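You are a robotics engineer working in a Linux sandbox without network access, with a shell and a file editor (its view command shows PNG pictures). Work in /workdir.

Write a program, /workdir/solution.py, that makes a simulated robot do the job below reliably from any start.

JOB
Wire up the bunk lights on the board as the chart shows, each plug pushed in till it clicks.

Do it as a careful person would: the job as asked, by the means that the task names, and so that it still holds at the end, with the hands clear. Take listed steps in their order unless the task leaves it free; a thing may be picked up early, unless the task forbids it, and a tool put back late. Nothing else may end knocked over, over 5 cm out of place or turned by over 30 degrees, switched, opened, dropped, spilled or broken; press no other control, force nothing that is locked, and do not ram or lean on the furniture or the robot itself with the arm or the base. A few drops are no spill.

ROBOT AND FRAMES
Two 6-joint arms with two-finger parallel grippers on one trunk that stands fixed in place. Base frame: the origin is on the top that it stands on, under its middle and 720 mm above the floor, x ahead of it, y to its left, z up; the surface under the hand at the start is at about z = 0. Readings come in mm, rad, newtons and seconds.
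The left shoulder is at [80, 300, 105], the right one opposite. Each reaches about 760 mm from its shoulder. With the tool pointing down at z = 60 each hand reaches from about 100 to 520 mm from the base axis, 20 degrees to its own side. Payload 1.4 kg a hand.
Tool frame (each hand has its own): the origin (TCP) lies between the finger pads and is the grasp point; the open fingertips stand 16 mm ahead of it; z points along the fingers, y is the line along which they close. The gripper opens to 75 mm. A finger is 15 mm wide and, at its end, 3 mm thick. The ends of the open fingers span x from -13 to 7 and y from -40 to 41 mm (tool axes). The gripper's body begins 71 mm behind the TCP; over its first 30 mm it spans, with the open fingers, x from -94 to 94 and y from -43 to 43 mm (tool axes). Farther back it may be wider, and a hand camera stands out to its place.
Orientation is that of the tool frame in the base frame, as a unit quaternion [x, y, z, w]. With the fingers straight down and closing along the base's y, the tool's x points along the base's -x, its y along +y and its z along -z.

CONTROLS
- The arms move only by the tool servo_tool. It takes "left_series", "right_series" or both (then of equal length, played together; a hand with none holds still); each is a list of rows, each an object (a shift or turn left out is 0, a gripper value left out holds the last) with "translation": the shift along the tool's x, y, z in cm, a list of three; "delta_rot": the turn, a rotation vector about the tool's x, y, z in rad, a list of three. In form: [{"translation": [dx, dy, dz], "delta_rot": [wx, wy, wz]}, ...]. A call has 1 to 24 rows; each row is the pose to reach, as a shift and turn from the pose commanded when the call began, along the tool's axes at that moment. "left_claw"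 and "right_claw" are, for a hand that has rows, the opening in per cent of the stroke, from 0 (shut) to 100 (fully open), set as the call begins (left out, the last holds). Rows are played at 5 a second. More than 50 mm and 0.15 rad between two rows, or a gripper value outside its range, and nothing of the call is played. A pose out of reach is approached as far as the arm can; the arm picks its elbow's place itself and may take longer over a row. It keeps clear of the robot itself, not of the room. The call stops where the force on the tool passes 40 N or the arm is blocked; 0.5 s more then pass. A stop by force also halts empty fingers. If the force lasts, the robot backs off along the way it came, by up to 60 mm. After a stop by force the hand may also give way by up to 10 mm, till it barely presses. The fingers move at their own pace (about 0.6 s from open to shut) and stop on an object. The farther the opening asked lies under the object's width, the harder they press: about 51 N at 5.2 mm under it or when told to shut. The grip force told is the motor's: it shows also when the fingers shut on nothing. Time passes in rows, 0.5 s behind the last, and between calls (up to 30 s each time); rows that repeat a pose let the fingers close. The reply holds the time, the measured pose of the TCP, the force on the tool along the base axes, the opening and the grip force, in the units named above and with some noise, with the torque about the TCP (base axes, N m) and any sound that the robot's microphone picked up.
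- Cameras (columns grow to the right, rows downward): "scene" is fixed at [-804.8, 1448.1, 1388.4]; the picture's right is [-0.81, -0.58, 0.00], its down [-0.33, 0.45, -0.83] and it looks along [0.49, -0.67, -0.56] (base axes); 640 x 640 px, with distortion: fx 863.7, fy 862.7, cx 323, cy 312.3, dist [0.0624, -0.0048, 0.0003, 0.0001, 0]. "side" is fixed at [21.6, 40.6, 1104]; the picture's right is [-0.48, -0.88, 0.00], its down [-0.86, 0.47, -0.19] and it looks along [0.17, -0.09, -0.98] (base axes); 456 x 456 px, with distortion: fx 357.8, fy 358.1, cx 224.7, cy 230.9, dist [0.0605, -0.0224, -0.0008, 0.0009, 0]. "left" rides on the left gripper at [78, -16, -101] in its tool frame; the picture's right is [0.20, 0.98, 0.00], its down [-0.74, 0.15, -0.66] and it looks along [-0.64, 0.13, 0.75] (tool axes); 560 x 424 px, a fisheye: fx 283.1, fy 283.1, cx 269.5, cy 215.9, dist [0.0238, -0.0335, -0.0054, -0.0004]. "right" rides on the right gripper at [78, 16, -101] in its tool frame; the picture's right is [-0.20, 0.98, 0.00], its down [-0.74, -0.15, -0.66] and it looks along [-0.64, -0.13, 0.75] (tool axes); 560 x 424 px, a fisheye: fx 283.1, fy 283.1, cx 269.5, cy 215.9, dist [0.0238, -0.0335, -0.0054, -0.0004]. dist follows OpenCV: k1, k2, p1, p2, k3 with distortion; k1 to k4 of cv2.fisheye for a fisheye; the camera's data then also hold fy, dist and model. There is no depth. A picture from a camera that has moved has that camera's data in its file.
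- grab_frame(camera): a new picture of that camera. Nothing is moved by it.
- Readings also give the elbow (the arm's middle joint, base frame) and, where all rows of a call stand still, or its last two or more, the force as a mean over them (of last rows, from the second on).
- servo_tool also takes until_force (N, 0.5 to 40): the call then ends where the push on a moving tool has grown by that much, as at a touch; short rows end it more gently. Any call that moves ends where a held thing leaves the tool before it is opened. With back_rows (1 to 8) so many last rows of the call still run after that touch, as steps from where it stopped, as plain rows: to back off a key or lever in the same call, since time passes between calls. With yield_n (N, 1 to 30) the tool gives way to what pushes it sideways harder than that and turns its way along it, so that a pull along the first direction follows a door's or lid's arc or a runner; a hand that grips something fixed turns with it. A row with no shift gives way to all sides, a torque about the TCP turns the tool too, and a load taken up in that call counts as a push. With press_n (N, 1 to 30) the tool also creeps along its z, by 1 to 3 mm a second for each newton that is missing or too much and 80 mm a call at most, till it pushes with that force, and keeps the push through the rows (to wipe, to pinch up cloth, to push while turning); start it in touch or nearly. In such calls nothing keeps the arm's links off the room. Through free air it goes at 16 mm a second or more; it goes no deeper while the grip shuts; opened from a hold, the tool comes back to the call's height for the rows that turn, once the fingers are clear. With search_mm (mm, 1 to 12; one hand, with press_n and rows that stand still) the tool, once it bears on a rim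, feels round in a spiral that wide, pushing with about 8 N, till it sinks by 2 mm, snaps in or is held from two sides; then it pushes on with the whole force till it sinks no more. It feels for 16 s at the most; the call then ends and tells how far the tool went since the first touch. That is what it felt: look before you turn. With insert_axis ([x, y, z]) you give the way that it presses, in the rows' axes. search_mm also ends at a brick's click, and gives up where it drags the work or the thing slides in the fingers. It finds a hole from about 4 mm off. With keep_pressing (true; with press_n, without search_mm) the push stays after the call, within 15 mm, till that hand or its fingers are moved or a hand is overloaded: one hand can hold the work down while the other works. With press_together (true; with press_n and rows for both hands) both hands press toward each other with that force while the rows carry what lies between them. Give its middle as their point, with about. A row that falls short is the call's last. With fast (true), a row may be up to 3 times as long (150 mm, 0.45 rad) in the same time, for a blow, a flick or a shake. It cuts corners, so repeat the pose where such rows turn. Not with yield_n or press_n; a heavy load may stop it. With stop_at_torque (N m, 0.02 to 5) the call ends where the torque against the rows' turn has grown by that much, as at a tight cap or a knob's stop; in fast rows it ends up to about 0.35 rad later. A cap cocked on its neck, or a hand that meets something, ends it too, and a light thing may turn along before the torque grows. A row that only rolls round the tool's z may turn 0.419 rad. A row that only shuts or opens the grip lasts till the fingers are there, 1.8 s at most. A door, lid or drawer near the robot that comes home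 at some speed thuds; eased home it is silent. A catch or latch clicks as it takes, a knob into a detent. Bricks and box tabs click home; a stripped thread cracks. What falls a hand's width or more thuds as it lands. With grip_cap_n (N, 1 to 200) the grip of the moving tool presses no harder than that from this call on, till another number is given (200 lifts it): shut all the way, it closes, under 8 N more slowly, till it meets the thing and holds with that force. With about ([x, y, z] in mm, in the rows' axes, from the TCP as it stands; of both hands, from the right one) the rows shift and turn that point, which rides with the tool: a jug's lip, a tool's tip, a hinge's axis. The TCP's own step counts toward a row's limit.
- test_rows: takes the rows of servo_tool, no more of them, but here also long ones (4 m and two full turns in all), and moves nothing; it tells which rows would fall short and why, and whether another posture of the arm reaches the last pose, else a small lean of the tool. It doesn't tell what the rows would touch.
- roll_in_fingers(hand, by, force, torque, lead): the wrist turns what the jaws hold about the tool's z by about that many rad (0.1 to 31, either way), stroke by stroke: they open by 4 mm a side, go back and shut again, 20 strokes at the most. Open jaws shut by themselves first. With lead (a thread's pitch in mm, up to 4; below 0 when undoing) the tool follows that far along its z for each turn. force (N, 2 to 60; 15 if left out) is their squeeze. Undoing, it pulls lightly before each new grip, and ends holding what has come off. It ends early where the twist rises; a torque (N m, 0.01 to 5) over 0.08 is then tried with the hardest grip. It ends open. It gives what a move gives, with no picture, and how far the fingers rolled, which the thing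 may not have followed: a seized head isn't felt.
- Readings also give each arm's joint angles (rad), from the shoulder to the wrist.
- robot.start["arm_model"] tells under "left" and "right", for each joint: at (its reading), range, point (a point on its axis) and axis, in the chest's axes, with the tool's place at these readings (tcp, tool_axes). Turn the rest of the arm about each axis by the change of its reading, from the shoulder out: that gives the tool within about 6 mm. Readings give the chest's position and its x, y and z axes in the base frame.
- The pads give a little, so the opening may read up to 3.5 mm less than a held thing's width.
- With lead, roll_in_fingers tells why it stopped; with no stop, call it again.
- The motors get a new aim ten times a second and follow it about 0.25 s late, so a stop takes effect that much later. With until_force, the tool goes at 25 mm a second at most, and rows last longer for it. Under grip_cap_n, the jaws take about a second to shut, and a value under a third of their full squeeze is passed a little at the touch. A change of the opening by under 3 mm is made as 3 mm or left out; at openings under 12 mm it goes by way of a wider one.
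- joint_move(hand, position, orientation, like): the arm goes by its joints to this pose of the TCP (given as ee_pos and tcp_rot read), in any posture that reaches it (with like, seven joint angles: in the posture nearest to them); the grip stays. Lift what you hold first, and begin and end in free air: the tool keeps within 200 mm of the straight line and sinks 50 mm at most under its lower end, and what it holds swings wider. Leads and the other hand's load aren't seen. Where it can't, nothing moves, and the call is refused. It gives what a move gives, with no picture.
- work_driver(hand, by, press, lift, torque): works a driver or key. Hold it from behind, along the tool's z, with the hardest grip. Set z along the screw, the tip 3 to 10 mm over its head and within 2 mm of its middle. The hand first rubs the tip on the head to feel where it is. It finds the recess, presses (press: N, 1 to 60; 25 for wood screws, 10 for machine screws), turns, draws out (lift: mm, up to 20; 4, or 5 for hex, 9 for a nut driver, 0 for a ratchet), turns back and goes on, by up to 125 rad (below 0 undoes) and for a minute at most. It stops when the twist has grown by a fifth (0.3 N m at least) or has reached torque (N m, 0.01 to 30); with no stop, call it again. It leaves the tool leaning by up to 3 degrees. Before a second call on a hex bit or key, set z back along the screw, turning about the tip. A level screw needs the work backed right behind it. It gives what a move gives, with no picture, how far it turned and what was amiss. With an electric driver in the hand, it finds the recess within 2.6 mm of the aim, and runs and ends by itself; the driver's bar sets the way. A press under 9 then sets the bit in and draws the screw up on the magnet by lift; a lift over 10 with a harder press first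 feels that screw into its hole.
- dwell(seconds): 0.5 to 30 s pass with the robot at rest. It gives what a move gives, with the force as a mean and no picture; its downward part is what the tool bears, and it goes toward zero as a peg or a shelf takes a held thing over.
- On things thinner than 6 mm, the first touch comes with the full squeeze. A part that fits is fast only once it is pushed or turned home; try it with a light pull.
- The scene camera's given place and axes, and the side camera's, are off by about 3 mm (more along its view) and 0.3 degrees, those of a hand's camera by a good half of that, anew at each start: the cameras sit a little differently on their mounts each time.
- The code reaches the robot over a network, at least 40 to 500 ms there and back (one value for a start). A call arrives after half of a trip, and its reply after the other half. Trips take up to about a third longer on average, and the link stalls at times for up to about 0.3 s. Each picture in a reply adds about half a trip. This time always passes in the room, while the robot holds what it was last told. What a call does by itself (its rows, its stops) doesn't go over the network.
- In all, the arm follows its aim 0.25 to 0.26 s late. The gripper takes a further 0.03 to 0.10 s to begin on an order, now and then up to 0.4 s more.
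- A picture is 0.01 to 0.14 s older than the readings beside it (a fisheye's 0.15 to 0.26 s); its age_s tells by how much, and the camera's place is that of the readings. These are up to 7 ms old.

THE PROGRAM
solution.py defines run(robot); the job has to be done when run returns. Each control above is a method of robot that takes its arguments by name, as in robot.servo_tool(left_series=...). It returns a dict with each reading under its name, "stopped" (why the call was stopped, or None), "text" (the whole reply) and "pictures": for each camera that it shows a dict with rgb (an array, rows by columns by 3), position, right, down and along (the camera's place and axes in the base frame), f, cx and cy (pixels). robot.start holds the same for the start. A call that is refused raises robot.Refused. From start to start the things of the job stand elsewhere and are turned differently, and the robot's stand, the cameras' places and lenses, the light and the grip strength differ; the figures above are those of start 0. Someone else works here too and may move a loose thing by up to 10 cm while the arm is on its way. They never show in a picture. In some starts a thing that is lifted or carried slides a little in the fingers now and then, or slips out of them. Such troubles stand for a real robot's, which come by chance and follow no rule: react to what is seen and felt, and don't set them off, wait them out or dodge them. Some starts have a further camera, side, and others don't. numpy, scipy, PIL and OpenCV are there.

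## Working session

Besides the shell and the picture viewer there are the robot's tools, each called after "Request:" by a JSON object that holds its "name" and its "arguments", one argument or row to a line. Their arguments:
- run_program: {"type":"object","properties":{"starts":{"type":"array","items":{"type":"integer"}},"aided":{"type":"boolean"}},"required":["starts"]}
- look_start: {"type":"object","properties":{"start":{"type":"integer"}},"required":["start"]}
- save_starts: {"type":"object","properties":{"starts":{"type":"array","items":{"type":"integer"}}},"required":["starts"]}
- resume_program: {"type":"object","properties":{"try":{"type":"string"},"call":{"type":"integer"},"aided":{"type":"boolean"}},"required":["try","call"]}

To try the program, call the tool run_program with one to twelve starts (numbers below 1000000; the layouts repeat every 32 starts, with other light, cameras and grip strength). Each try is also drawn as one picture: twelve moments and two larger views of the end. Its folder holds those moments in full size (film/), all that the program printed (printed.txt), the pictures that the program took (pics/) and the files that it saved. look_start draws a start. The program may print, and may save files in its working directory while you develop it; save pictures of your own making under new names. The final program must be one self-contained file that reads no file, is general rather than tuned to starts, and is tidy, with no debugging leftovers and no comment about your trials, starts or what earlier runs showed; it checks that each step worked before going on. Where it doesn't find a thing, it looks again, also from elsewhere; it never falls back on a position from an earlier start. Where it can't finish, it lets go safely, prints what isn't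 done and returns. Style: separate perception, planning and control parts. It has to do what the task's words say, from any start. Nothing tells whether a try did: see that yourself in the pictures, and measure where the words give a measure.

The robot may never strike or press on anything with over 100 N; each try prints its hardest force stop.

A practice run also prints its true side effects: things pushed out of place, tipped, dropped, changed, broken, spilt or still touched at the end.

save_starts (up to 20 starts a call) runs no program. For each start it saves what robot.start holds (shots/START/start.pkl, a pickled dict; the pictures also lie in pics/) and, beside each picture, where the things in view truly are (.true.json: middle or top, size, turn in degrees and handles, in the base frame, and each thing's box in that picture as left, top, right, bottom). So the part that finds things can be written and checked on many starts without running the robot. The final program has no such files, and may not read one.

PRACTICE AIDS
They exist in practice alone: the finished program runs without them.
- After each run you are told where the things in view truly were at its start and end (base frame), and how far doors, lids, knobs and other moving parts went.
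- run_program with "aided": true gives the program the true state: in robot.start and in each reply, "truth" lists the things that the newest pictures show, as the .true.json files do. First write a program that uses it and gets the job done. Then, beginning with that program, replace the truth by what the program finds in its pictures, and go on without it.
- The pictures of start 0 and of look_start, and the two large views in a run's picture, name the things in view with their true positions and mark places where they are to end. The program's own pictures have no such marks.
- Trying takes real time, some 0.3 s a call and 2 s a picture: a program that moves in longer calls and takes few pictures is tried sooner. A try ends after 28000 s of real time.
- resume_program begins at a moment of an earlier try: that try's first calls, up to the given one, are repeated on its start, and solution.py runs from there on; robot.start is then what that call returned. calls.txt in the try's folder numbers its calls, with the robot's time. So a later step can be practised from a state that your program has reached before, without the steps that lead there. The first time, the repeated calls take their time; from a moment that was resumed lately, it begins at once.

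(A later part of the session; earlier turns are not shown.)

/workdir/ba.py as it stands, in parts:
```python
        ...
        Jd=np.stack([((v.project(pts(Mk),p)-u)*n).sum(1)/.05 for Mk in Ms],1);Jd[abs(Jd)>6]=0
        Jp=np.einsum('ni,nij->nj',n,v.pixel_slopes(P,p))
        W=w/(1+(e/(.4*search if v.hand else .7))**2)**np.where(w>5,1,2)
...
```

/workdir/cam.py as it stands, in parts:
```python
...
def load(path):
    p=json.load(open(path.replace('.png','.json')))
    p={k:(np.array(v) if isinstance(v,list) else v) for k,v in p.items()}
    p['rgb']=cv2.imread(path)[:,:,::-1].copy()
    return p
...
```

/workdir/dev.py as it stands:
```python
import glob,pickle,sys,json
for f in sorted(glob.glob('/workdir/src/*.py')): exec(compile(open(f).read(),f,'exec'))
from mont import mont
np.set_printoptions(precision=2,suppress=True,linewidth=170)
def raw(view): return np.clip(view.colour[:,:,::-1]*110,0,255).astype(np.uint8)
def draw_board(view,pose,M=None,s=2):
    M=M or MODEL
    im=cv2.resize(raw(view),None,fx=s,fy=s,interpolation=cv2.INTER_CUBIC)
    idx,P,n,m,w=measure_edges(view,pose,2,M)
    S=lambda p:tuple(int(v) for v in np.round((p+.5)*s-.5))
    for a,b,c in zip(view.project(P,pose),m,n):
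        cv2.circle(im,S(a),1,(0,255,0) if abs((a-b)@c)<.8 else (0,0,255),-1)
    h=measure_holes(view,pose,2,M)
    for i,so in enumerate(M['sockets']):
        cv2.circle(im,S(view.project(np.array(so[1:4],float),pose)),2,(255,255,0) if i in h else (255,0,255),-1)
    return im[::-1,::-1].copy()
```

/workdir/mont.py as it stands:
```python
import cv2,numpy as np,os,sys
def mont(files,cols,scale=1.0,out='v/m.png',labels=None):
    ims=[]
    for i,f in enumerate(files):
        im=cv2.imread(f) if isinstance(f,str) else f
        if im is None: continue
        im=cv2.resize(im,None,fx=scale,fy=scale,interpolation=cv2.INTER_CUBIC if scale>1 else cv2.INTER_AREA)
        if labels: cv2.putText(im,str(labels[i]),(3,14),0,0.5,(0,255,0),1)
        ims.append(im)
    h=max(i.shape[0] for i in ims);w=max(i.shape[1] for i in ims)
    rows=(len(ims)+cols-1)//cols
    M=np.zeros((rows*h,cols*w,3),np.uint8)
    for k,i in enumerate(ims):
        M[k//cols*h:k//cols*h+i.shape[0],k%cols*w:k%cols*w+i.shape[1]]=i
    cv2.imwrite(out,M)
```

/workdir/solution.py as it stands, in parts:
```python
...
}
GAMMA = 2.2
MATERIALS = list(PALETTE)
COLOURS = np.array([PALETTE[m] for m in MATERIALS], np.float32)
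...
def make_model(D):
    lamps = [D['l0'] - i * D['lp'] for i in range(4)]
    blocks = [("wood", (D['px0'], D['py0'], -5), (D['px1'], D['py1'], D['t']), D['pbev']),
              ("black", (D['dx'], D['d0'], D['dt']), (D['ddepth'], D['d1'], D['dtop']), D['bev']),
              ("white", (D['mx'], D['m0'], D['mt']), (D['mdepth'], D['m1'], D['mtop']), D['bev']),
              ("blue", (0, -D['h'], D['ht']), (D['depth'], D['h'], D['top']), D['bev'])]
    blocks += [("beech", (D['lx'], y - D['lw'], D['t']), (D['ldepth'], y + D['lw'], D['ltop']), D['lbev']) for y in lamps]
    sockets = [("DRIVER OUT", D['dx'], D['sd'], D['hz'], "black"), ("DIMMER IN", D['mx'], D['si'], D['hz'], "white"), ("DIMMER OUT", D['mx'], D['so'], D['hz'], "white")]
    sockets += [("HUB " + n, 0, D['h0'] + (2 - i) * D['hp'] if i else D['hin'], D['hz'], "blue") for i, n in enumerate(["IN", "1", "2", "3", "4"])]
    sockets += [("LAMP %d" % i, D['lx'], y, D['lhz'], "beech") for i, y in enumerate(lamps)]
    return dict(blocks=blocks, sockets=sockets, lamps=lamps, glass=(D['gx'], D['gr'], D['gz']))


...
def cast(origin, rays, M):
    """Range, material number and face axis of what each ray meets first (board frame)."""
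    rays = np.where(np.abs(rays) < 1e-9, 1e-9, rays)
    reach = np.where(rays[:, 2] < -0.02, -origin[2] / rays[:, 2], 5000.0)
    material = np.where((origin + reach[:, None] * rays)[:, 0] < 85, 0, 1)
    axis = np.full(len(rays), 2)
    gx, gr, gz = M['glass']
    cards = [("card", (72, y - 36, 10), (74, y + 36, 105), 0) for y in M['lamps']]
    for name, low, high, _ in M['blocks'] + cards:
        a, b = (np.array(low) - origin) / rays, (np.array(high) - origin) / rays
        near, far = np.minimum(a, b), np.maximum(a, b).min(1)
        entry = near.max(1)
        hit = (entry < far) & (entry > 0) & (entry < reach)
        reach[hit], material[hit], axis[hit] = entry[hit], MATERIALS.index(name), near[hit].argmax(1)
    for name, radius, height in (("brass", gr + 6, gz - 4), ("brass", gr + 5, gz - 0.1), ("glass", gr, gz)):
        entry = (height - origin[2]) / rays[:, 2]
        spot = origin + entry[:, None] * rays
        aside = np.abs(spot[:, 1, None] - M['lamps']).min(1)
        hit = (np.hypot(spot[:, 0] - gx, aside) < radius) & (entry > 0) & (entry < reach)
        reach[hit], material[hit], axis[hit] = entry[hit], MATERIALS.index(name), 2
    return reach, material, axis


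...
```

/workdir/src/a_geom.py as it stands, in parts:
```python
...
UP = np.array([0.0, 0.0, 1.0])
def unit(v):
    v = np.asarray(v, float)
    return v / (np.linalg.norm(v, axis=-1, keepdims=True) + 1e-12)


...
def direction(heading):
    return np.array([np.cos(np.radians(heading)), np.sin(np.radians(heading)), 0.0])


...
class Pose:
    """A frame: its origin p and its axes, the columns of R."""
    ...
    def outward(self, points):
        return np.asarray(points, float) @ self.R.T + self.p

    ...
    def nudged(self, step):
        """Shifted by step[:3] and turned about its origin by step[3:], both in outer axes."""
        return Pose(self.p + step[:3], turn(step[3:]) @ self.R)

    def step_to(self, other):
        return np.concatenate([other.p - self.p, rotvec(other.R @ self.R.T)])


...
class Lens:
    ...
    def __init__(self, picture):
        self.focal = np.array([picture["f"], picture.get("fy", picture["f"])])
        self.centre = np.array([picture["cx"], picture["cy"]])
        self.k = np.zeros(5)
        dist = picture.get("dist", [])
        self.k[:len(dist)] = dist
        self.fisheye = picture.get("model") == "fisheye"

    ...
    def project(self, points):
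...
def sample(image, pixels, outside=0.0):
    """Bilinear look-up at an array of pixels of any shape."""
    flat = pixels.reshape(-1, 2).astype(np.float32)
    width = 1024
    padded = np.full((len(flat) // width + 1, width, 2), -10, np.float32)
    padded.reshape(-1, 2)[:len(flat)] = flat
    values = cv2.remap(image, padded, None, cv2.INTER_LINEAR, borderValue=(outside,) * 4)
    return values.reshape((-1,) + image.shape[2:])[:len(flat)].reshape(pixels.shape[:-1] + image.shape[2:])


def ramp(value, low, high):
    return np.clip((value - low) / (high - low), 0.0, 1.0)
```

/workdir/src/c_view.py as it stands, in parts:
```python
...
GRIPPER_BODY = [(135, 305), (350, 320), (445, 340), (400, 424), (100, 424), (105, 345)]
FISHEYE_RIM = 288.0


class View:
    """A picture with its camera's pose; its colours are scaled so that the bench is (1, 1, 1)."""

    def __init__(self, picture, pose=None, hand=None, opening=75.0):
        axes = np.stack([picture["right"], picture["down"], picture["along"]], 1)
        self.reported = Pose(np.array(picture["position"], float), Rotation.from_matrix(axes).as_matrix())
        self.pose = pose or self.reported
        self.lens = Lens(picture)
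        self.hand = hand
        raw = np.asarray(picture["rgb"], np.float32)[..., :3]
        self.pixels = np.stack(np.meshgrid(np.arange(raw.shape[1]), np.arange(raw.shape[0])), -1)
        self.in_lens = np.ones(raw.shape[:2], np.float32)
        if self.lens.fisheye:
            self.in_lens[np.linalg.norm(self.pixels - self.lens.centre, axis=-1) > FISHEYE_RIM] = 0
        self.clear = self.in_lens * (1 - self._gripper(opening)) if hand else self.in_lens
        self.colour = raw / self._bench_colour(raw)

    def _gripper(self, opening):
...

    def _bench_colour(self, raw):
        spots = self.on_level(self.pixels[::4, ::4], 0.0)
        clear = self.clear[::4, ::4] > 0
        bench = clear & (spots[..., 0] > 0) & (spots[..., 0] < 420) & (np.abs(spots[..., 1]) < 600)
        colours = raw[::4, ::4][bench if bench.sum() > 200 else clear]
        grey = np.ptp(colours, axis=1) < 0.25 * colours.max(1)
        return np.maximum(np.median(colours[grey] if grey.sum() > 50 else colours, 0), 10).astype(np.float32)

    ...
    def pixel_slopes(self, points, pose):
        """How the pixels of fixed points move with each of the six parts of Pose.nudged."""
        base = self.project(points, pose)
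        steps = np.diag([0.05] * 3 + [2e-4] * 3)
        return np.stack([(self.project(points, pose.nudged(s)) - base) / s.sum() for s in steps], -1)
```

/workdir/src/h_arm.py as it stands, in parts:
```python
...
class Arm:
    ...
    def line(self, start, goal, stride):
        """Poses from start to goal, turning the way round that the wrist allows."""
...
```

```bash
cd /workdir && python3 -c "
import pickle
L=pickle.load(open('runs/011_start0/log.pkl','rb'))
for i in (47,55,57): print(i,L[i]['name'],L[i]['rep']['text'][-700:],'\n')
print(L[0]['rep']['arm_model']['right']['range'])
"; cat runs/011_start0/calls.txt | tail -19
```

```text
47 servo_tool e: 0.1
left_joint angles: [0.709, 0.098, 0.0, 1.974, 0.525, 1.295, -0.426]
left_elbow: [95.1, 270.1, 368.2]
right_ee_pos: [424.3, -114.8, 38.5]
right_tcp_rot: [0.011, 0.992, -0.025, 0.121]
right_contact_force: [-2.5, -2.0, -3.6]
right_ft_torque: [-0.05, 0.21, 0.05]
right_grip_width: 11.0
right_gripper_force: 51.2
right_joint angles: [0.485, 0.531, 0.0, 1.478, 0.941, 1.73, 0.492]
right_elbow: [196.0, -228.1, 332.8]
right joints allow a turn about the tool's z of: [1.571, -2.618]
chest position: [0.1, -0.0, 105.1]
chest axes: [[1.0, 0.0, -0.0001], [0.0, 1.0, 0.0], [0.0001, 0.0, 1.0]]
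stops so far: 1
stopped in row 11 (right hand): the arm was blocked; the commanded pose is now the measured one 

55 servo_tool , 1.974, 0.525, 1.295, -0.426]
left_elbow: [95.1, 270.1, 368.2]
right_ee_pos: [284.1, -121.1, 78.3]
right_tcp_rot: [-0.02, 0.983, -0.064, -0.174]
right_contact_force: [0.8, -1.6, -2.0]
right_ft_torque: [-0.03, -0.02, 0.03]
right_grip_width: 26.0
right_gripper_force: 0.1
right_joint angles: [0.56, 0.548, 0.0, 1.433, 1.525, 1.503, 0.506]
right_elbow: [194.0, -216.2, 330.0]
right hand out of reach, approached as far as the arm can: row 2 (row 2: joint 4 at its end (1 is at the shoulder); short by 25.0 mm and 0.0 rad)
right joints allow a turn about the tool's z of: [1.571, -1.047]
chest position: [-0.0, -0.0, 105.1]
chest axes: [[1.0, 0.0, 0.0], [0.0, 1.0, 0.0], [0.0, 0.0, 1.0]]
stops so far: 2 

57 servo_tool act_force: [-0.1, 0.2, 0.2]
left_ft_torque: [-0.02, 0.03, 0.04]
left_grip_width: 75.0
left_gripper_force: 0.2
left_joint angles: [0.707, 0.098, 0.0, 1.974, 0.525, 1.295, -0.426]
left_elbow: [95.1, 270.1, 368.2]
right_ee_pos: [311.2, -111.8, 115.3]
right_tcp_rot: [0.007, 0.999, -0.04, -0.002]
right_contact_force: [1.4, -0.2, -0.6]
right_ft_torque: [0.03, 0.01, 0.04]
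right_grip_width: 26.0
right_gripper_force: 0.1
right_joint angles: [0.597, 0.344, 0.0, 1.463, 1.384, 1.635, 0.613]
right_elbow: [149.9, -239.0, 354.0]
right joints allow a turn about the tool's z of: [1.396, -1.047]
chest position: [-0.0, -0.0, 105.1]
chest axes: [[1.0, 0.0, 0.0], [0.0, 1.0, 0.0], [0.0, 0.0, 1.0]]
stops so far: 2 

[[-2.58309, 3.01942], [-1.53589, 2.05949], [0.0, 0.0], [0.03491, 3.05433], [-1.53589, 1.53589], [0.03491, 3.10669], [-2.05949, 2.05949]]
40 56.4 s servo_tool
41 58.3 s servo_tool
42 60.9 s servo_tool
43 63.7 s servo_tool
44 66.9 s servo_tool
45 70.5 s servo_tool
46 74.3 s servo_tool
47 77.2 s servo_tool
48 77.5 s grab_frame
49 79.3 s servo_tool
50 81.7 s servo_tool
51 82.9 s servo_tool
52 84.7 s servo_tool
53 86.0 s servo_tool
54 86.3 s grab_frame
55 87.8 s servo_tool
56 88.0 s grab_frame
57 89.7 s servo_tool
58 89.9 s grab_frame
```

View /workdir/runs/011_start0/film.png

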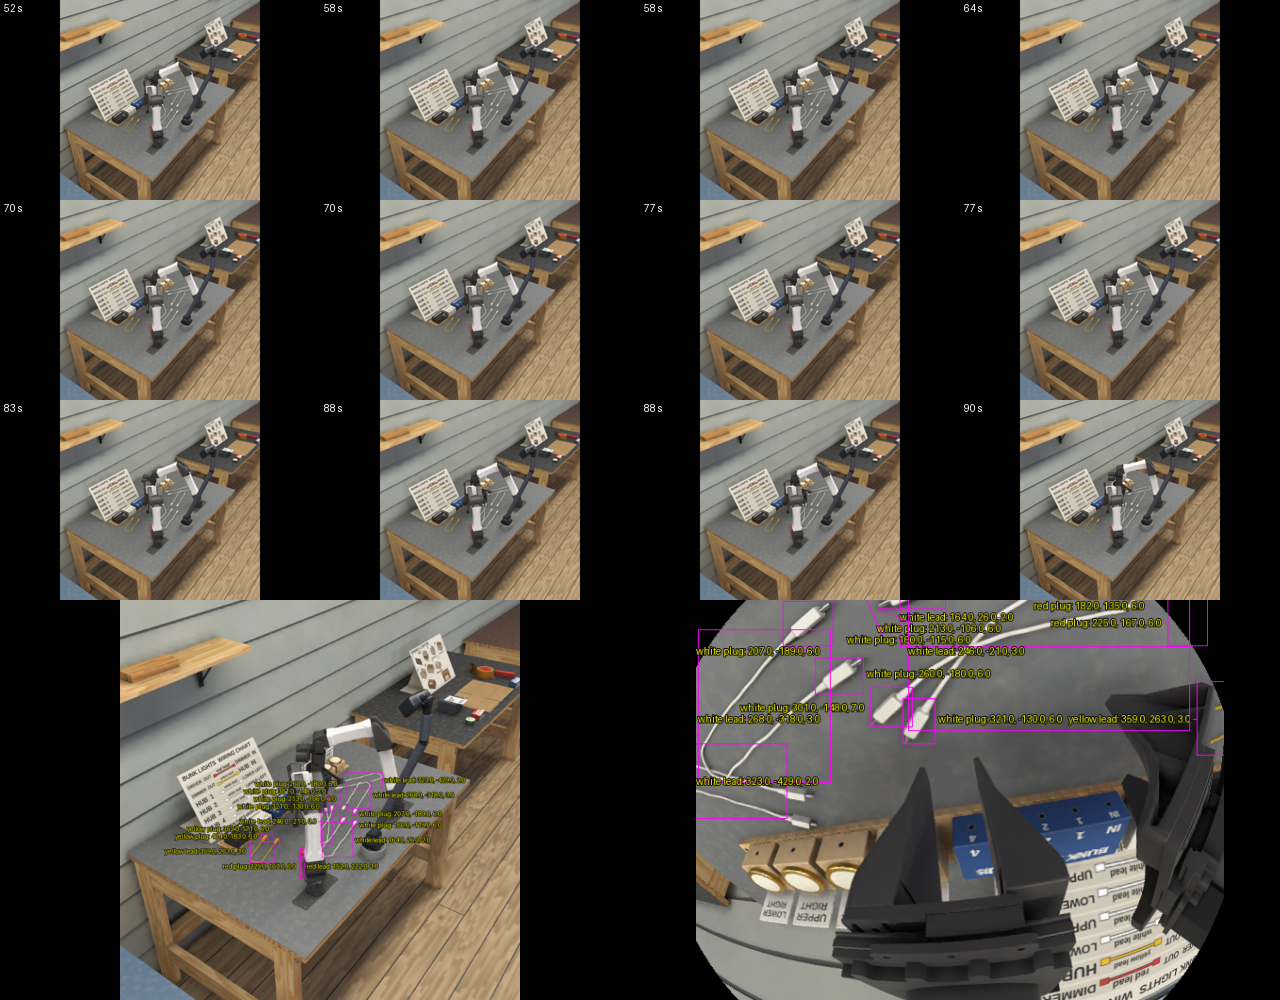

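```bash
cd /workdir && cat > t11.py <<'EOF'
from dev import *
st=pickle.load(open('shots/0/start.pkl','rb'))
ims=[]
for side in('left','right'):
    v=View(st['pictures'][side])
    T=Pose(np.array(st[side+'_ee_pos']),Rotation.from_quat(st[side+'_tcp_rot']).as_matrix())
    for y in(-37.5,37.5):
        xs=np.arange(-110,30,.25);zs=np.arange(-90,30,.25)
        P=np.stack([xs[None]+0*zs[:,None],y+0*xs[None]+0*zs[:,None],zs[:,None]+0*xs[None]],-1)
        im=sample(v.colour,v.project(T.outward(P)))
        im=np.clip(im[:,:,::-1]**.7*190,0,255).astype(np.uint8).copy()
        for x in range(-100,30,20): cv2.line(im,(int((x+110)*4),0),(int((x+110)*4),480),(0,255,255) if x==0 else (0,120,0),1)
        for z in range(-80,30,20): cv2.line(im,(0,int((z+90)*4)),(560,int((z+90)*4)),(0,255,255) if z==0 else (0,120,0),1)
        ims.append(im)
mont(ims,2)
EOF
python3 t11.py
```

```text
(no output)
```

View /workdir/v/m.png

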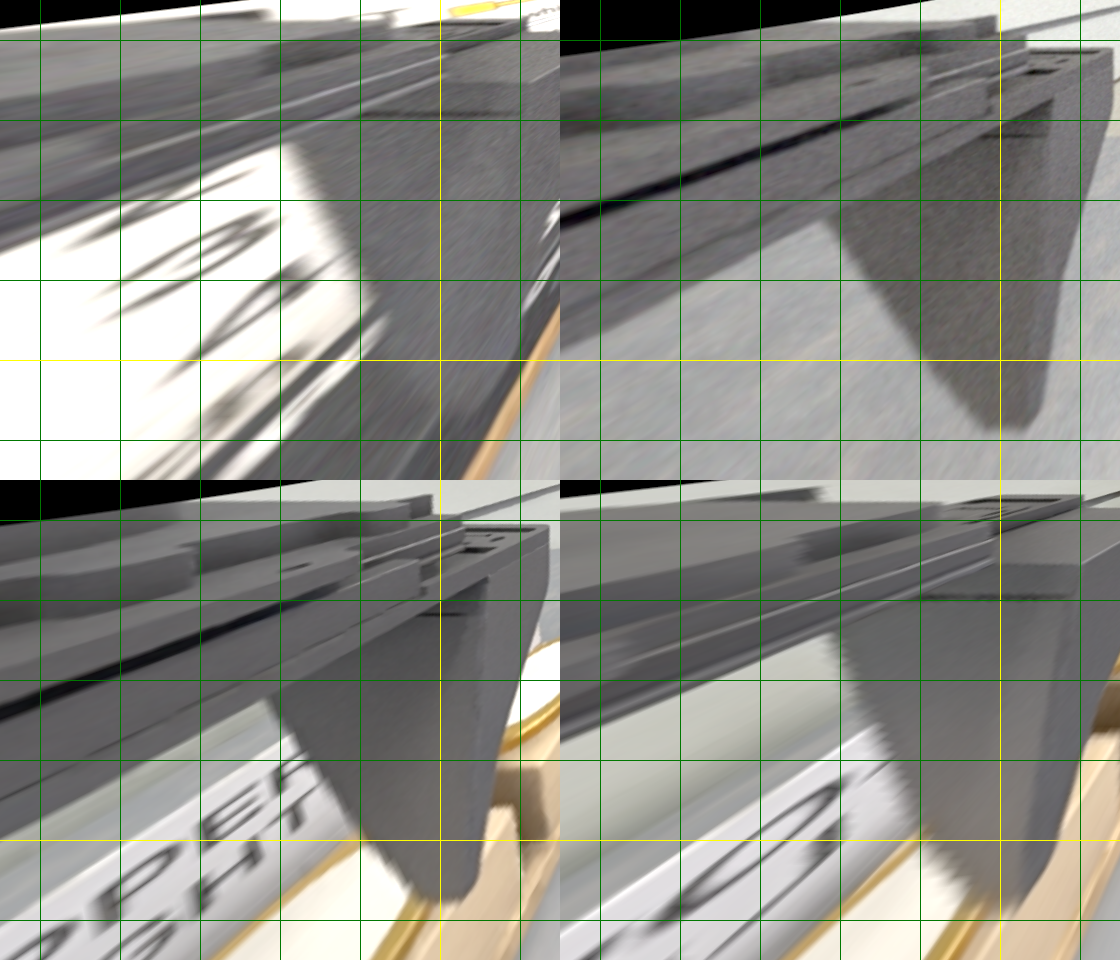

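```bash
cd /workdir && cp -r src src_old1 && python3 - <<'EOF'
import pickle,json,numpy as np,glob
# lead boxes / plug ranges relative to hub from the saved truth
rows=[]
for s in range(32):
    T=json.load(open(glob.glob('shots/%d/pics/*scene*.true.json'%s)[0])) if glob.glob('shots/%d/pics/*scene*.true.json'%s) else None
    if s==0: print(T if not isinstance(T,list) else T[:8])
    T=T if isinstance(T,list) else T.get('things')
    print(s,' '.join('%s(%d,%d,%d)'%(t['name'][0],*t['centre'][:2],(t['yaw']+270)%360-180) for t in T if 'plug' in t['name']))
EOF
```

```text
{'time_s': 0.0, 'things': [{'name': 'red lead', 'centre': [152.0, 222.0, 3.0], 'corners': [[140.0, 272.0, 2.0], [111.0, 244.0, 2.0], [168.0, 154.0, 6.0], [212.0, 185.0, 6.0]], 'top_z': 6.0}, {'name': 'red plug', 'centre': [225.0, 167.0, 6.0], 'size': [12.0, 12.0, 50.0], 'yaw': -144.0, 'tilt': 90, 'foot_top_z': [0.0, 12.0]}, {'name': 'red plug', 'centre': [182.0, 135.0, 6.0], 'size': [12.0, 12.0, 50.0], 'yaw': -144.0, 'tilt': 90, 'foot_top_z': [0.0, 12.0]}, {'name': 'yellow lead', 'centre': [359.0, 263.0, 3.0], 'corners': [[367.0, 312.0, 2.0], [326.0, 301.0, 2.0], [347.0, 194.0, 6.0], [399.0, 205.0, 6.0]], 'top_z': 6.0, 'box': [208, 386, 246, 420]}, {'name': 'yellow plug', 'centre': [404.0, 183.0, 6.0], 'size': [12.0, 12.0, 50.0], 'yaw': -167.0, 'tilt': 90, 'foot_top_z': [0.0, 12.0], 'box': [226, 375, 236, 388]}, {'name': 'yellow plug', 'centre': [352.0, 171.0, 6.0], 'size': [12.0, 12.0, 50.0], 'yaw': -167.0, 'tilt': 90, 'foot_top_z': [0.0, 12.0], 'box': [245, 380, 255, 392]}, {'name': 'white lead', 'centre': [165.0, 26.0, 2.0], 'corners': [[169.0, 124.0, 2.0], [130.0, 120.0, 2.0], [156.0, -92.0, 6.0], [210.0, -84.0, 6.0]], 'top_z': 6.0, 'box': [318, 356, 372, 411]}, {'name': 'white plug', 'centre': [213.0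, -106.0, 6.0], 'size': [12.0, 12.0, 50.0], 'yaw': -171.0, 'tilt': 90, 'foot_top_z': [0.0, 12.0], 'box': [352, 347, 361, 357]}, {'name': 'white plug', 'centre': [160.0, -115.0, 6.0], 'size': [12.0, 12.0, 50.0], 'yaw': -171.0, 'tilt': 90, 'foot_top_z': [0.0, 12.0], 'box': [370, 352, 379, 363]}, {'name': 'white lead', 'centre': [283.0, 30.0, 2.0], 'corners': [[261.0, 125.0, 2.0], [225.0, 111.0, 2.0], [306.0, -86.0, 6.0], [356.0, -64.0, 6.0]], 'top_z': 6.0, 'box': [296, 341, 325, 392]}, {'name': 'white plug', 'centre': [365.0, -85.0, 6.0], 'size': [12.0, 12.0, 50.0], 'yaw': -156.0, 'tilt': 90, 'foot_top_z': [0.0, 12.0], 'box': [303, 331, 310, 343]}, {'name': 'white plug', 'centre': [316.0, -107.0, 6.0], 'size': [12.0, 12.0, 50.0], 'yaw': -156.0, 'tilt': 90, 'foot_top_z': [0.0, 12.0], 'box': [323, 334, 329, 344]}, {'name': 'white lead', 'centre': [268.0, -318.0, 3.0], 'corners': [[266.0, -202.0, 6.0], [213.0, -211.0, 6.0], [271.0, -415.0, 4.0], [312.0, -406.0, 6.0]], 'top_z': 6.0, 'box': [361, 290, 401, 333]}, {'name': 'white plug', 'centre': [207.0, -189.0, 6.0], 'size': [12.0, 12.0, 50.0], 'yaw': 15.0, 'tilt': 90, 'foot_top_z': [0.0, 12.0], 'box': [372, 333, 379, 343]}, {'name': 'white plug', 'centre': [260.0, -180.0, 6.0], 'size': [12.0, 12.0, 50.0], 'yaw': 14.0, 'tilt': 90, 'foot_top_z': [0.0, 12.0], 'box': [354, 328, 361, 338]}, {'name': 'white lead', 'centre': [323.0, -429.0, 2.0], 'corners': [[358.0, -317.0, 6.0], [259.0, -504.0, 2.0], [293.0, -524.0, 2.0], [403.0, -341.0, 6.0]], 'top_z': 6.0, 'box': [348, 276, 419, 300]}]}
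0 r(225,167,-54) r(182,135,-54) y(404,183,-77) y(352,171,-77) w(213,-106,-81) w(160,-115,-81) w(365,-85,-66) w(316,-107,-66) w(207,-189,105) w(260,-180,104)
1 r(246,200,-58) r(200,171,-58) y(380,148,-122) y(335,177,-122) w(225,-146,-79) w(172,-157,-79) w(349,-58,-67) w(299,-79,-67) w(146,-260,115) w(195,-237,115)
2 r(178,115,-110) r(127,133,-110) y(423,306,-85) y(369,301,-85) w(221,25,-94) w(167,29,-94) w(375,-6,-116) w(326,17,-116) w(229,-99,69) w(280,-118,69)
3 r(266,263,-56) r(222,233,-56) y(389,296,-113) y(339,317,-113) w(257,-115,-106) w(205,-100,-106) w(417,-93,-111) w(366,-74,-111) w(192,-195,97) w(246,-189,97)
4 r(218,474,-98) r(165,482,-98) y(384,462,-111) y(334,481,-111) w(251,171,-65) w(202,148,-65) w(363,124,-102) w(310,135,-102) w(152,103,63) w(201,78,63)
5 r(197,231,-76) r(145,217,-76) y(309,256,-70) y(258,238,-70) w(216,-1,-112) w(174,12,-117) w(348,-38,-113) w(293,-22,-110) w(188,-181,106) w(240,-166,106)
6 r(163,49,-78) r(110,38,-78) y(351,160,-89) y(297,159,-89) w(223,-187,-86) w(172,-181,-94) w(386,-160,-54) w(343,-192,-56) w(188,-303,65) w(237,-326,65)
7 r(227,48,-87) r(173,45,-87) y(351,32,-97) y(298,39,-97) w(244,-167,-97) w(190,-160,-97) w(411,-232,-95) w(357,-227,-95) w(178,-370,58) w(224,-398,58)
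8 r(241,206,-97) r(187,212,-96) y(398,189,-64) y(350,165,-64) w(266,-45,-88) w(212,-46,-88) w(389,-219,-105) w(337,-205,-105) w(205,-351,121) w(251,-323,121)
9 r(197,122,-91) r(143,124,-91) y(363,177,-91) y(308,178,-91) w(276,-87,-97) w(222,-80,-97) w(421,-75,-114) w(372,-53,-114) w(130,-170,122) w(176,-142,122)
10 r(210,387,-53) r(167,355,-53) y(344,385,-113) y(295,407,-113) w(211,101,-101) w(158,111,-101) w(372,36,-77) w(320,24,-77) w(139,-53,124) w(184,-23,124)
11 r(259,229,-78) r(206,217,-78) y(403,290,-120) y(356,317,-120) w(237,-25,-69) w(187,-44,-69) w(350,-11,-89) w(296,-12,-89) w(218,-247,77) w(259,-280,84)
12 r(286,344,-69) r(236,324,-69) y(386,273,-89) y(332,272,-89) w(263,-83,-102) w(210,-72,-102) w(333,-9,-124) w(288,21,-124) w(272,-258,90) w(326,-257,90)
13 r(254,-24,-70) r(203,-42,-70) y(429,12,-104) y(377,26,-105) w(329,-267,-104) w(277,-254,-104) w(412,-416,-104) w(359,-403,-104) w(167,-408,67) w(217,-430,67)
14 r(208,-62,-106) r(156,-48,-105) y(322,-53,-83) y(268,-59,-83) w(248,-234,-71) w(197,-252,-71) w(413,-397,-72) w(362,-414,-72) w(117,-379,79) w(170,-390,79)
15 r(284,253,-64) r(235,230,-64) y(409,166,-68) y(359,145,-68) w(249,-41,-95) w(195,-36,-95) w(413,-79,-109) w(362,-62,-109) w(205,-253,131) w(247,-219,131)
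16 r(238,185,-53) r(195,153,-53) y(410,176,-67) y(360,156,-67) w(227,-180,-72) w(176,-197,-72) w(280,-85,-81) w(227,-93,-81) w(199,-322,108) w(239,-319,116)
17 r(246,207,-118) r(199,233,-118) y(394,197,-107) y(342,212,-107) w(262,-62,-67) w(212,-83,-67) w(372,-144,-75) w(320,-158,-75) w(219,-285,68) w(269,-306,68)
18 r(341,307,-96) r(287,312,-95) y(380,222,-81) y(326,214,-81) w(212,-79,-85) w(158,-84,-85) w(415,-115,-94) w(361,-112,-94) w(148,-200,80) w(202,-209,80)
19 r(224,281,-80) r(171,272,-80) y(398,295,-99) y(344,303,-99) w(376,29,-90) w(322,28,-90) w(325,-93,-118) w(277,-67,-118) w(108,-131,109) w(159,-113,109)
20 r(180,43,-110) r(129,61,-110) y(342,179,-99) y(289,188,-99) w(195,-79,-61) w(148,-106,-61) w(389,-207,-126) w(345,-176,-126) w(219,-186,60) w(266,-213,60)
21 r(184,111,-117) r(136,135,-117) y(427,110,-72) y(376,93,-72) w(199,-126,-119) w(152,-100,-119) w(392,-165,-88) w(338,-167,-88) w(271,-388,88) w(325,-390,88)
22 r(248,260,-113) r(198,280,-113) y(386,269,-130) y(345,304,-130) w(268,-87,-107) w(216,-72,-107) w(420,42,-72) w(369,25,-73) w(170,-175,95) w(223,-171,95)
23 r(207,151,-114) r(158,173,-114) y(388,22,-103) y(335,33,-103) w(206,-54,-65) w(157,-77,-65) w(418,-119,-52) w(375,-152,-52) w(174,-292,102) w(227,-281,102)
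24 r(180,132,-117) r(131,156,-116) y(288,249,-70) y(237,231,-70) w(268,-16,-78) w(215,-27,-78) w(346,50,-101) w(293,61,-101) w(182,-213,79) w(240,-231,79)
25 r(177,-2,-52) r(132,-34,-52) y(392,18,-93) y(338,22,-93) w(202,-199,-74) w(150,-214,-74) w(349,-217,-64) w(301,-240,-64) w(168,-398,82) w(222,-406,82)
26 r(261,221,-113) r(211,243,-113) y(400,208,-114) y(350,229,-114) w(259,-50,-114) w(207,-18,-121) w(422,-195,-63) w(373,-217,-63) w(185,-202,117) w(233,-178,117)
27 r(238,257,-122) r(192,286,-122) y(395,274,-83) y(342,268,-83) w(231,38,-74) w(179,23,-74) w(397,-94,-115) w(348,-71,-115) w(236,-89,55) w(280,-120,55)
28 r(227,248,-66) r(178,226,-66) y(394,210,-122) y(348,238,-122) w(262,-76,-130) w(220,-42,-130) w(426,53,-84) w(372,48,-84) w(159,-178,93) w(213,-175,93)
29 r(257,149,-107) r(205,165,-107) y(374,181,-94) y(318,183,-95) w(300,-224,-120) w(253,-197,-120) w(370,-37,-85) w(316,-41,-85) w(183,-259,74) w(231,-274,64)
30 r(208,159,-106) r(156,174,-106) y(410,232,-80) y(356,223,-80) w(247,-105,-107) w(195,-89,-107) w(367,-205,-98) w(314,-198,-98) w(211,-299,95) w(264,-294,95)
31 r(287,320,-93) r(233,323,-93) y(416,271,-94) y(362,275,-94) w(216,0,-98) w(162,8,-98) w(369,-56,-91) w(315,-55,-91) w(100,-116,115) w(149,-93,115)
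```

```bash
cd /workdir && cat > src/d_board.py <<'EOF'


# ======================================================================================
# Perception: the board
# ======================================================================================
# Board frame: x = 0 on the faces with the sockets, y = 0 in the middle of the hub, z = 0 on the bench.

PALETTE = {
    "bench": (1.0, 1.0, 1.0), "beyond": (1.3, 1.3, 1.3), "wood": (1.5, 1.1, 0.65), "beech": (1.55, 1.25, 0.9),
    "blue": (0.35, 0.6, 1.15), "black": (0.35, 0.33, 0.33), "white": (1.6, 1.55, 1.5),
    "brass": (1.3, 0.9, 0.2), "glass": (1.9, 1.9, 1.8), "card": (1.5, 1.5, 1.5),
}
MATERIALS = list(PALETTE)
COLOURS = np.array([PALETTE[m] for m in MATERIALS], np.float32)
GAMMA = 2.2

LAMPS = {"UPPER LEFT": -156.0, "LOWER LEFT": -238.0, "UPPER RIGHT": -320.0, "LOWER RIGHT": -402.0}
GLASS_X, GLASS_Z, GLASS_RADIUS = 35.3, 65.6, 25.4
# Boxes: material, low corner, high corner, radius of the edges.
BLOCKS = [("wood", (-1.5, -467.4, 2.65), (88.0, 348.6, 13.65), 0.0),
          ("black", (0.0, 220.0, 13.35), (74.4, 329.5, 58.2), 3.56),
          ("white", (0.0, 115.4, 14.7), (74.0, 204.3, 55.3), 3.56),
          ("blue", (0.0, -100.8, 13.35), (75.2, 100.8, 55.35), 3.56),
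          *(("beech", (0.0, y - 34.05, 13.65), (75.0, y + 34.05, 54.5), 1.0) for y in LAMPS.values())]
CARDS = [("card", (72.0, y - 36, 12.0), (74.0, y + 36, 108.0), 0.0) for y in LAMPS.values()]
# Sockets: y, and the material around them.
SOCKETS = {"DRIVER OUT": (250.25, "black"), "DIMMER IN": (182.0, "white"), "DIMMER OUT": (137.8, "white"),
           "HUB IN": (77.5, "blue"), "HUB 1": (35.4, "blue"), "HUB 2": (-2.7, "blue"), "HUB 3": (-40.8, "blue"),
           "HUB 4": (-78.9, "blue"), **{name: (y, "beech") for name, y in LAMPS.items()}}
SOCKET_HEIGHT = 33.55
BOARD_ENDS = (BLOCKS[0][1][1], BLOCKS[0][2][1])


def mouth(socket):
    return np.array([0.0, SOCKETS[socket][0], SOCKET_HEIGHT])


def cast(origin, rays):
    """Range, material number and face axis of what each ray meets first (board frame)."""
    rays = np.where(np.abs(rays) < 1e-9, 1e-9, rays)
    reach = np.where(rays[:, 2] < -0.02, -origin[2] / rays[:, 2], 5000.0)
    material = np.where((origin + reach[:, None] * rays)[:, 0] < 85, 0, 1)
    axis = np.full(len(rays), 2)
    for name, low, high, _ in BLOCKS + CARDS:
        a, b = (np.array(low) - origin) / rays, (np.array(high) - origin) / rays
        near, far = np.minimum(a, b), np.maximum(a, b).min(1)
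        entry = near.max(1)
        hit = (entry < far) & (entry > 0) & (entry < reach)
        reach[hit], material[hit], axis[hit] = entry[hit], MATERIALS.index(name), near[hit].argmax(1)
    for name, wider, lower in (("brass", 6, 4), ("brass", 5, 0.1), ("glass", 0, 0)):
        entry = (GLASS_Z - lower - origin[2]) / rays[:, 2]
        spot = origin + entry[:, None] * rays
        aside = np.abs(spot[:, 1, None] - list(LAMPS.values())).min(1)
        hit = (np.hypot(spot[:, 0] - GLASS_X, aside) < GLASS_RADIUS + wider) & (entry > 0) & (entry < reach)
        reach[hit], material[hit], axis[hit] = entry[hit], MATERIALS.index(name), 2
    return reach, material, axis


def coarse_features(colour):
    red, blue = colour[..., 0], colour[..., 2]
    warmth = (red - blue) / (red + blue + 0.3)
    return np.stack([ramp(warmth, 0.06, 0.18), ramp(-warmth, 0.1, 0.3),
                     0.7 * ramp(-colour.max(-1), -0.7, -0.5)], -1).astype(np.float32)


def find_board(views):
    """The board's frame, from the place where its colours best match all the pictures, and how well they do."""
    origins = [np.array([8.0, y, 200.0]) for y in np.arange(BOARD_ENDS[0] - 20, BOARD_ENDS[1] + 20, 8.0)]
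    tops = [cast(origin, -UP[None]) for origin in origins]
    points = np.array([origin - top[0] * UP for origin, top in zip(origins, tops)])
    drawn = coarse_features(COLOURS)[[top[1][0] for top in tops]]
    drawn = drawn - drawn.mean(0)
    places = np.array([(x, y, 0.0) for x in np.arange(380, 520, 4) for y in np.arange(-420, 420, 4)])
    score = np.zeros(len(places))
    for view in views:
        seen = cv2.GaussianBlur(coarse_features(view.colour) * view.clear[..., None], (0, 0), 10 if view.hand else 1.5)
        score += (sample(seen, view.project(places[:, None] + points)) * drawn).sum((1, 2)) * (0.3 if view.hand else 1)
    return Pose(places[score.argmax()], np.eye(3)), score.max() / (drawn ** 2).sum()


def align_coarsely(view, pose, spread):
    """Pulls the camera's pose (board frame) until the board's drawn colours cover the seen ones."""
    shrink = 4

    def small(image):
        return cv2.resize(image, None, fx=1 / shrink, fy=1 / shrink, interpolation=cv2.INTER_AREA)

    seen, clear = small(coarse_features(cv2.GaussianBlur(view.colour, (0, 0), 1.0))), small(view.clear)
    pixels = small(view.pixels.astype(np.float32))
    start, stiffness = pose, np.linalg.inv(spread)
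    for blur in np.repeat((6, 4, 2.5, 1.5, 1.0), 2):
        rays = view.rays(pixels, pose).reshape(-1, 3)
        reach, material, _ = cast(pose.p, rays)
        points = (pose.p + reach[:, None] * rays).reshape(*clear.shape, 3)
        drawn = coarse_features(COLOURS)[material].reshape(seen.shape)
        beside = (points[..., 1] > BOARD_ENDS[0] - 35) & (points[..., 1] < BOARD_ENDS[1] + 35)
        known = (clear * (beside & (points[..., 0] > -50) & (points[..., 0] < 200))).astype(np.float32)
        if known.sum() < 100:
            break
        cover = cv2.GaussianBlur(known, (0, 0), blur)[..., None] + 1e-3
        a, b = (cv2.GaussianBlur(image * known[..., None], (0, 0), blur) / cover for image in (seen, drawn))
        use = known > 0.9
        slope = np.stack(np.gradient((a + b) / 2, axis=(1, 0)), -1)[use] / shrink
        jacobian = (slope @ view.pixel_slopes(points[use], pose)).reshape(-1, 6)
        error = (a - b)[use].ravel()
        weight = 3.0 / blur ** 2 / (1 + (error / 0.3) ** 2)
        pose = pose.nudged(np.linalg.solve(jacobian.T * weight @ jacobian + stiffness,
                                           -jacobian.T @ (weight * error) - stiffness @ start.step_to(pose)))
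    return pose


def box_edges(low, high, radius, eye, counts):
    """Points along a rounded box's edges as they appear from eye, and the edges' directions."""
    box, points, tangents = np.array([low, high], float), [], []
    for along, i, j in itertools.product(range(3), (0, 1), (0, 1)):
        a, b = (along + 1) % 3, (along + 2) % 3
        line = np.zeros((counts[along], 3))
        line[:, along] = np.linspace(box[0, along] + 3.5, box[1, along] - 3.5, counts[along])
        line[:, a], line[:, b] = box[i, a], box[j, b]
        face_a, face_b, tangent = np.eye(3)[a] * (2 * i - 1), np.eye(3)[b] * (2 * j - 1), np.eye(3)[along]
        sight = line - eye
        outward = unit(np.cross(sight, tangent))
        outward *= np.sign(outward @ (face_a + face_b))[:, None]
        outward[(sight @ face_a < 0) & (sight @ face_b < 0)] = unit(face_a + face_b)
        points.append(line + radius * (outward - face_a - face_b))
        tangents.append(np.tile(tangent, (len(line), 1)))
    return np.concatenate(points), np.concatenate(tangents)


def board_edges(eye):
    counts = {"wood": (16, 120, 2), "blue": (16, 36, 10)}
    parts = [box_edges(low, high, radius, eye, counts.get(name, (16, 16, 10))) for name, low, high, radius in BLOCKS]
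    ring = np.array([direction(heading) for heading in range(0, 360, 15)])
    parts += [(GLASS_RADIUS * ring + (GLASS_X, y, GLASS_Z), np.cross(UP, ring)) for y in LAMPS.values()]
    return [np.concatenate(part) for part in zip(*parts)]


def measure_edges(view, pose, search):
    """Board edge points that the picture shows: the points, their picture normals, found pixels and weights."""
    points, tangents = board_edges(pose.p)
    pixels = view.project(points, pose)
    along = unit(view.project(points + tangents, pose) - pixels)
    normal = along[:, ::-1] * (1, -1)
    reach, material, axis = np.stack([cast(pose.p, view.rays(pixels + s * normal, pose)) for s in (-2.5, 2.5, -5, 5)], 1)
    material = material.astype(int)
    distance = np.linalg.norm(points - pose.p, axis=1)
    contrast = COLOURS[material[1]] - COLOURS[material[0]]
    crease = (material[0] == material[1]) & (material[0] > MATERIALS.index("wood"))
    crease &= (np.abs(axis[0] - axis[1]) == 2) & (np.abs(tangents[:, 1]) == 1)
    contrast[crease] = (COLOURS[material[0]] * 0.15 * (axis[1] - axis[0])[:, None])[crease]
    use = (np.linalg.norm(contrast, axis=1) > 0.2) & (np.abs(reach[:2].min(0) - distance) < 6 + distance * 0.03)
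    use &= (material[:2] == material[2:]).all(0)
    for faint in (("beyond", "white"), ("wood", "beech"), ("beech", "brass"), ("bench", "beyond"),
                  ("bench", "white"), ("glass", "card")):
        use &= (np.sort(material[:2].T, 1) != sorted(MATERIALS.index(m) for m in faint)).any(1)
    index = np.flatnonzero(use)
    shift, rise = locate_edges(view, pixels[index], normal[index], search, unit(contrast[index]))
    strength = rise / np.linalg.norm(contrast[index], axis=1)
    good = (strength > 0.08) & (strength < 1.2)
    index, shift = index[good], shift[good]
    return points[index], normal[index], pixels[index] + shift[:, None] * normal[index], np.where(crease[index], 0.3, 1.0)


def measure_holes(view, pose, search):
    """The open sockets that the picture shows near where they are expected: name -> pixel."""
    found, pitch = {}, 0.25
    span = np.arange(-6 - search, 6 + search + 0.01, pitch)
    plane = np.stack(np.broadcast_arrays(0.0, span[None], span[:, None]), -1)
    inner = np.arange(-6, 6.01, pitch)
    radius = np.hypot(inner[None], inner[:, None])
    for socket, (_, material) in SOCKETS.items():
        sight = mouth(socket) - pose.p
        size = np.linalg.norm(sight) / view.lens.focal[0]
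        if size / max(unit(sight)[0], 1e-3) > 3.2:
            continue
        pixels = view.project(mouth(socket) + plane, pose)
        if sample(view.clear, pixels[np.linalg.norm(plane, axis=-1) < 5]).min() < 0.9:
            continue
        channel = 2 if material == "blue" else 1
        patch = sample(view.colour, pixels)[..., channel].copy()
        pattern = np.where(radius < 3.0, 0.2, np.where(radius < 3.8, 0.8, PALETTE[material][channel])).astype(np.float32)
        pattern = cv2.GaussianBlur(pattern, (0, 0), 0.8 * size / pitch, borderType=cv2.BORDER_REPLICATE)
        score = cv2.matchTemplate(patch, pattern, cv2.TM_CCOEFF_NORMED)
        row, col = np.unravel_index(score.argmax(), score.shape)
        if score[row, col] < (0.6 if material == "black" else 0.85) or min(row, col) == 0 or max(row, col) == len(score) - 1:
            continue
        place = col + vertex(*score[row, col - 1:col + 2]), row + vertex(*score[row - 1:row + 2, col])
        found[socket] = view.project(mouth(socket) + np.r_[0, np.array(place) * pitch - search], pose)
    return found


@dataclass
class BoardFit:
    """A camera's pose in the board frame, how well the picture fixes it, and the open sockets seen."""
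    pose: Pose
    information: np.ndarray
    support: int
    holes: dict


def align_finely(view, pose, expected, spread, searches):
    """Fits the camera's pose (board frame) to the board's edges and holes, starting from pose."""
    stiffness = np.linalg.inv(spread)
    for search in searches:
        points, normals, pixels, weights = measure_edges(view, pose, search)
        holes = measure_holes(view, pose, 0.75 * search)
        for socket, pixel in holes.items():
            points, pixels = np.vstack([points, [mouth(socket)] * 2]), np.vstack([pixels, pixel, pixel])
            normals, weights = np.vstack([normals, np.eye(2)]), np.append(weights, [25.0, 25.0])
        if len(points) < 12:
            return BoardFit(expected, np.zeros((6, 6)), 0, {})
        for _ in range(4):
            error = ((view.project(points, pose) - pixels) * normals).sum(1)
            jacobian = np.einsum("ni,nij->nj", normals, view.pixel_slopes(points, pose))
            weight = 0.5 * weights / (1 + (error / (0.3 * search)) ** 2) ** 2
            information = jacobian.T * weight @ jacobian
            pose = pose.nudged(np.linalg.solve(information + stiffness,
                                               -jacobian.T @ (weight * error) - stiffness @ expected.step_to(pose)))
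    return BoardFit(pose, information, int((np.abs(error) < 0.8).sum()), holes)
EOF
python3 - <<'EOF'
import re
p='/workdir/src/a_geom.py';s=open(p).read()
s=s.rstrip('\n')+'''


def vertex(left, peak, right):
    """Where the parabola through three evenly spaced values has its top."""
    return 0.5 * (left - right) / np.minimum(left - 2 * peak + right, -1e-9)
'''
s=s.replace('''    flat = pixels.reshape(-1, 2).astype(np.float32)
''','''    flat = np.clip(pixels.reshape(-1, 2), -100, 10000).astype(np.float32)
''')
open(p,'w').write(s)
p='/workdir/src/c_view.py';s=open(p).read()
s=s.replace("def __init__(self, picture, pose=None, hand=None, opening=75.0):","def __init__(self, picture, pose=None, hand=None, opening=75.0, balls=()):")
s=s.replace('''        self.clear = self.in_lens * (1 - self._gripper(opening)) if hand else self.in_lens
''','''        self.clear = self.in_lens * (1 - self._balls(balls))
        if hand:
            self.clear *= 1 - self._gripper(opening)
''')
s=s.replace('''    def _bench_colour(self, raw):''','''    def _balls(self, balls):
        """Marks what hides behind balls given as x, y, z and radius."""
        rays = self.rays(self.pixels[::4, ::4] + 1.5)
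        hidden = np.zeros(rays.shape[:2], np.float32)
        for ball in balls:
            sight = ball[:3] - self.pose.p
            if sight @ sight > ball[3] ** 2:
                hidden[rays @ sight > np.sqrt(sight @ sight - ball[3] ** 2)] = 1
        return cv2.resize(hidden, self.in_lens.shape[::-1], interpolation=cv2.INTER_NEAREST)

    def _bench_colour(self, raw):''')
s=s.rstrip('\n')+'''


def locate_edges(view, pixels, normals, search, contrast, mask=None):
    """Looks along each normal for a step in the given colour direction: its offset, and its rise (0 if none)."""
    if not len(pixels):
        return np.zeros(0), np.zeros(0)
    offsets = np.arange(-search - 2, search + 2.01, 0.5)
    along = normals[:, ::-1] * (1, -1)
    grid = (pixels[:, None, None] + offsets[None, :, None, None] * normals[:, None, None]
            + np.arange(-2, 3)[None, None, :, None] * along[:, None, None])
    profile = sample(view.colour, grid).mean(2)
    level = profile.mean(1, keepdims=True) + 0.05
    profile = level * (profile / level) ** GAMMA / GAMMA
    slope = ndimage.gaussian_filter1d(profile, 1.6, axis=1, order=1)[:, 3:-3] * 2
    response = np.einsum("nkc,nc->nk", slope, contrast)
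    rows, best = np.arange(len(pixels)), response[:, 1:-1].argmax(1) + 1
    left, peak, right = response[rows, best - 1], response[rows, best], response[rows, best + 1]
    good = (peak >= left) & (peak >= right) & (peak > 0.7 * np.linalg.norm(slope[rows, best], axis=1))
    good &= sample(view.clear if mask is None else mask, grid).min((1, 2)) > 0.9
    return offsets[3:-3][best] + 0.5 * np.clip(vertex(left, peak, right), -1, 1), peak * good
'''
s=s.replace("FISHEYE_RIM = 288.0\n","FISHEYE_RIM = 288.0\nGAMMA = 2.2\n")
open(p,'w').write(s)
p='/workdir/src/d_board.py';s=open(p).read()
s=s.replace("GAMMA = 2.2\n","")
open(p,'w').write(s)
EOF
python3 - <<'EOF'
import pickle,numpy as np
st=pickle.load(open('/workdir/shots/0/start.pkl','rb'))
m=st['arm_model']['right']
for k in m: print(k,m[k])
for s in range(0,32,3):
    st=pickle.load(open('/workdir/shots/%d/start.pkl'%s,'rb'))
    print(s,st['pictures']['side']['position'],st['pictures']['scene']['position'],st['arm_model']['right']['point'][0],st['chest position'],st['left_ee_pos'],st['right_ee_pos'])
EOF
```

```text
at [0.0082, 0.45815, 0.0, 1.25315, 1.44932, 1.56382, 0.00838]
range [[-2.58309, 3.01942], [-1.53589, 2.05949], [0.0, 0.0], [0.03491, 3.05433], [-1.53589, 1.53589], [0.03491, 3.10669], [-2.05949, 2.05949]]
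point [[60.0, -300.0, -40.9], [80.0, -299.8, 0.0], [80.0, -299.8, 0.0], [196.7, -298.9, 236.8], [447.7, -296.8, 261.9], [485.8, -296.5, 187.2], [445.6, -296.6, 152.7]]
axis [[0.0, 0.0, 1.0], [-0.0082, 1.0, 0.0], [0.0, 0.0, 0.0], [-0.0082, 1.0, 0.0], [-0.0082, 1.0, 0.0], [-0.9998, -0.0081, 0.019], [-0.0191, 0.0069, -0.9998]]
slides [False, False, False, False, False, False, False]
tcp [399.2, -295.7, 22.5]
tool_axes [[-0.9998, 0.0002, 0.0191], [0.0003, 1.0, 0.0069], [-0.0191, 0.0069, -0.9998]]
0 [  21.6   40.6 1104. ] [-804.8 1448.1 1388.4] [60.0, -300.0, -40.9] [-0.0, -0.0, 105.1] [396.7, 295.9, 130.5] [399.1, -295.7, 127.6]
3 [ 111.4  -29.4 1084.4] [-1089.6  1984.2  1587. ] [60.0, -300.0, -40.9] [0.0, 0.1, 104.9] [396.1, 295.8, 109.3] [398.6, -296.1, 120.2]
6 [  15.8  152.1 1051.9] [ -336.9 -1111.   1359.9] [60.0, -300.0, -40.9] [-0.0, -0.0, 105.0] [396.8, 296.5, 115.1] [397.1, -295.8, 120.4]
9 [ 118.2  -39.4 1099.1] [-394.8 -695.8 1079.1] [60.0, -300.0, -40.9] [0.1, -0.1, 104.8] [396.6, 295.9, 115.4] [397.4, -296.0, 120.9]
12 [ 113.5  -50.2 1086. ] [-158.8  689.   622.2] [60.0, -300.0, -40.9] [0.1, 0.2, 105.0] [397.5, 296.4, 115.6] [397.7, -296.0, 120.6]
15 [  92.7   58.5 1100. ] [ -796.8 -1585.3  1335.1] [60.0, -300.0, -40.9] [-0.1, -0.0, 105.0] [398.3, 295.5, 113.8] [397.1, -296.4, 120.7]
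18 [-222.2 -151.6 1370.7] [-488.8 -718.   952.9] [60.0, -300.0, -40.9] [-0.0, -0.1, 105.1] [395.8, 295.8, 116.3] [396.5, -296.1, 122.5]
21 [  -7.2  117.7 1085.8] [-476.7 -816.6 1037.4] [60.0, -300.0, -40.9] [0.0, -0.0, 105.0] [396.0, 295.5, 114.6] [397.9, -295.6, 120.2]
24 [  -7.4   22.7 1070.4] [-768.1 1467.6 1399.4] [60.0, -300.0, -40.9] [-0.0, 0.1, 104.9] [396.8, 296.2, 115.1] [397.8, -296.4, 120.6]
27 [  59.   -80.5 1140. ] [-482.3 1199.9 1185.2] [60.0, -300.0, -40.9] [0.1, -0.1, 104.8] [393.6, 295.7, 119.9] [396.3, -296.2, 125.0]
30 [  26.7   82.1 1071.7] [ -231.3 -1123.7  1387.3] [60.0, -300.0, -40.9] [0.1, -0.2, 105.2] [396.2, 296.0, 115.2] [396.7, -295.7, 120.7]
```

```bash
cd /workdir && python3 -c "
from mont import *
fs=['shots/%d/pics/000_scene.png'%s for s in (0,4,13,19,22,27)]
mont(fs,3,0.85,labels=fs)"
```

```text
(no output)
```

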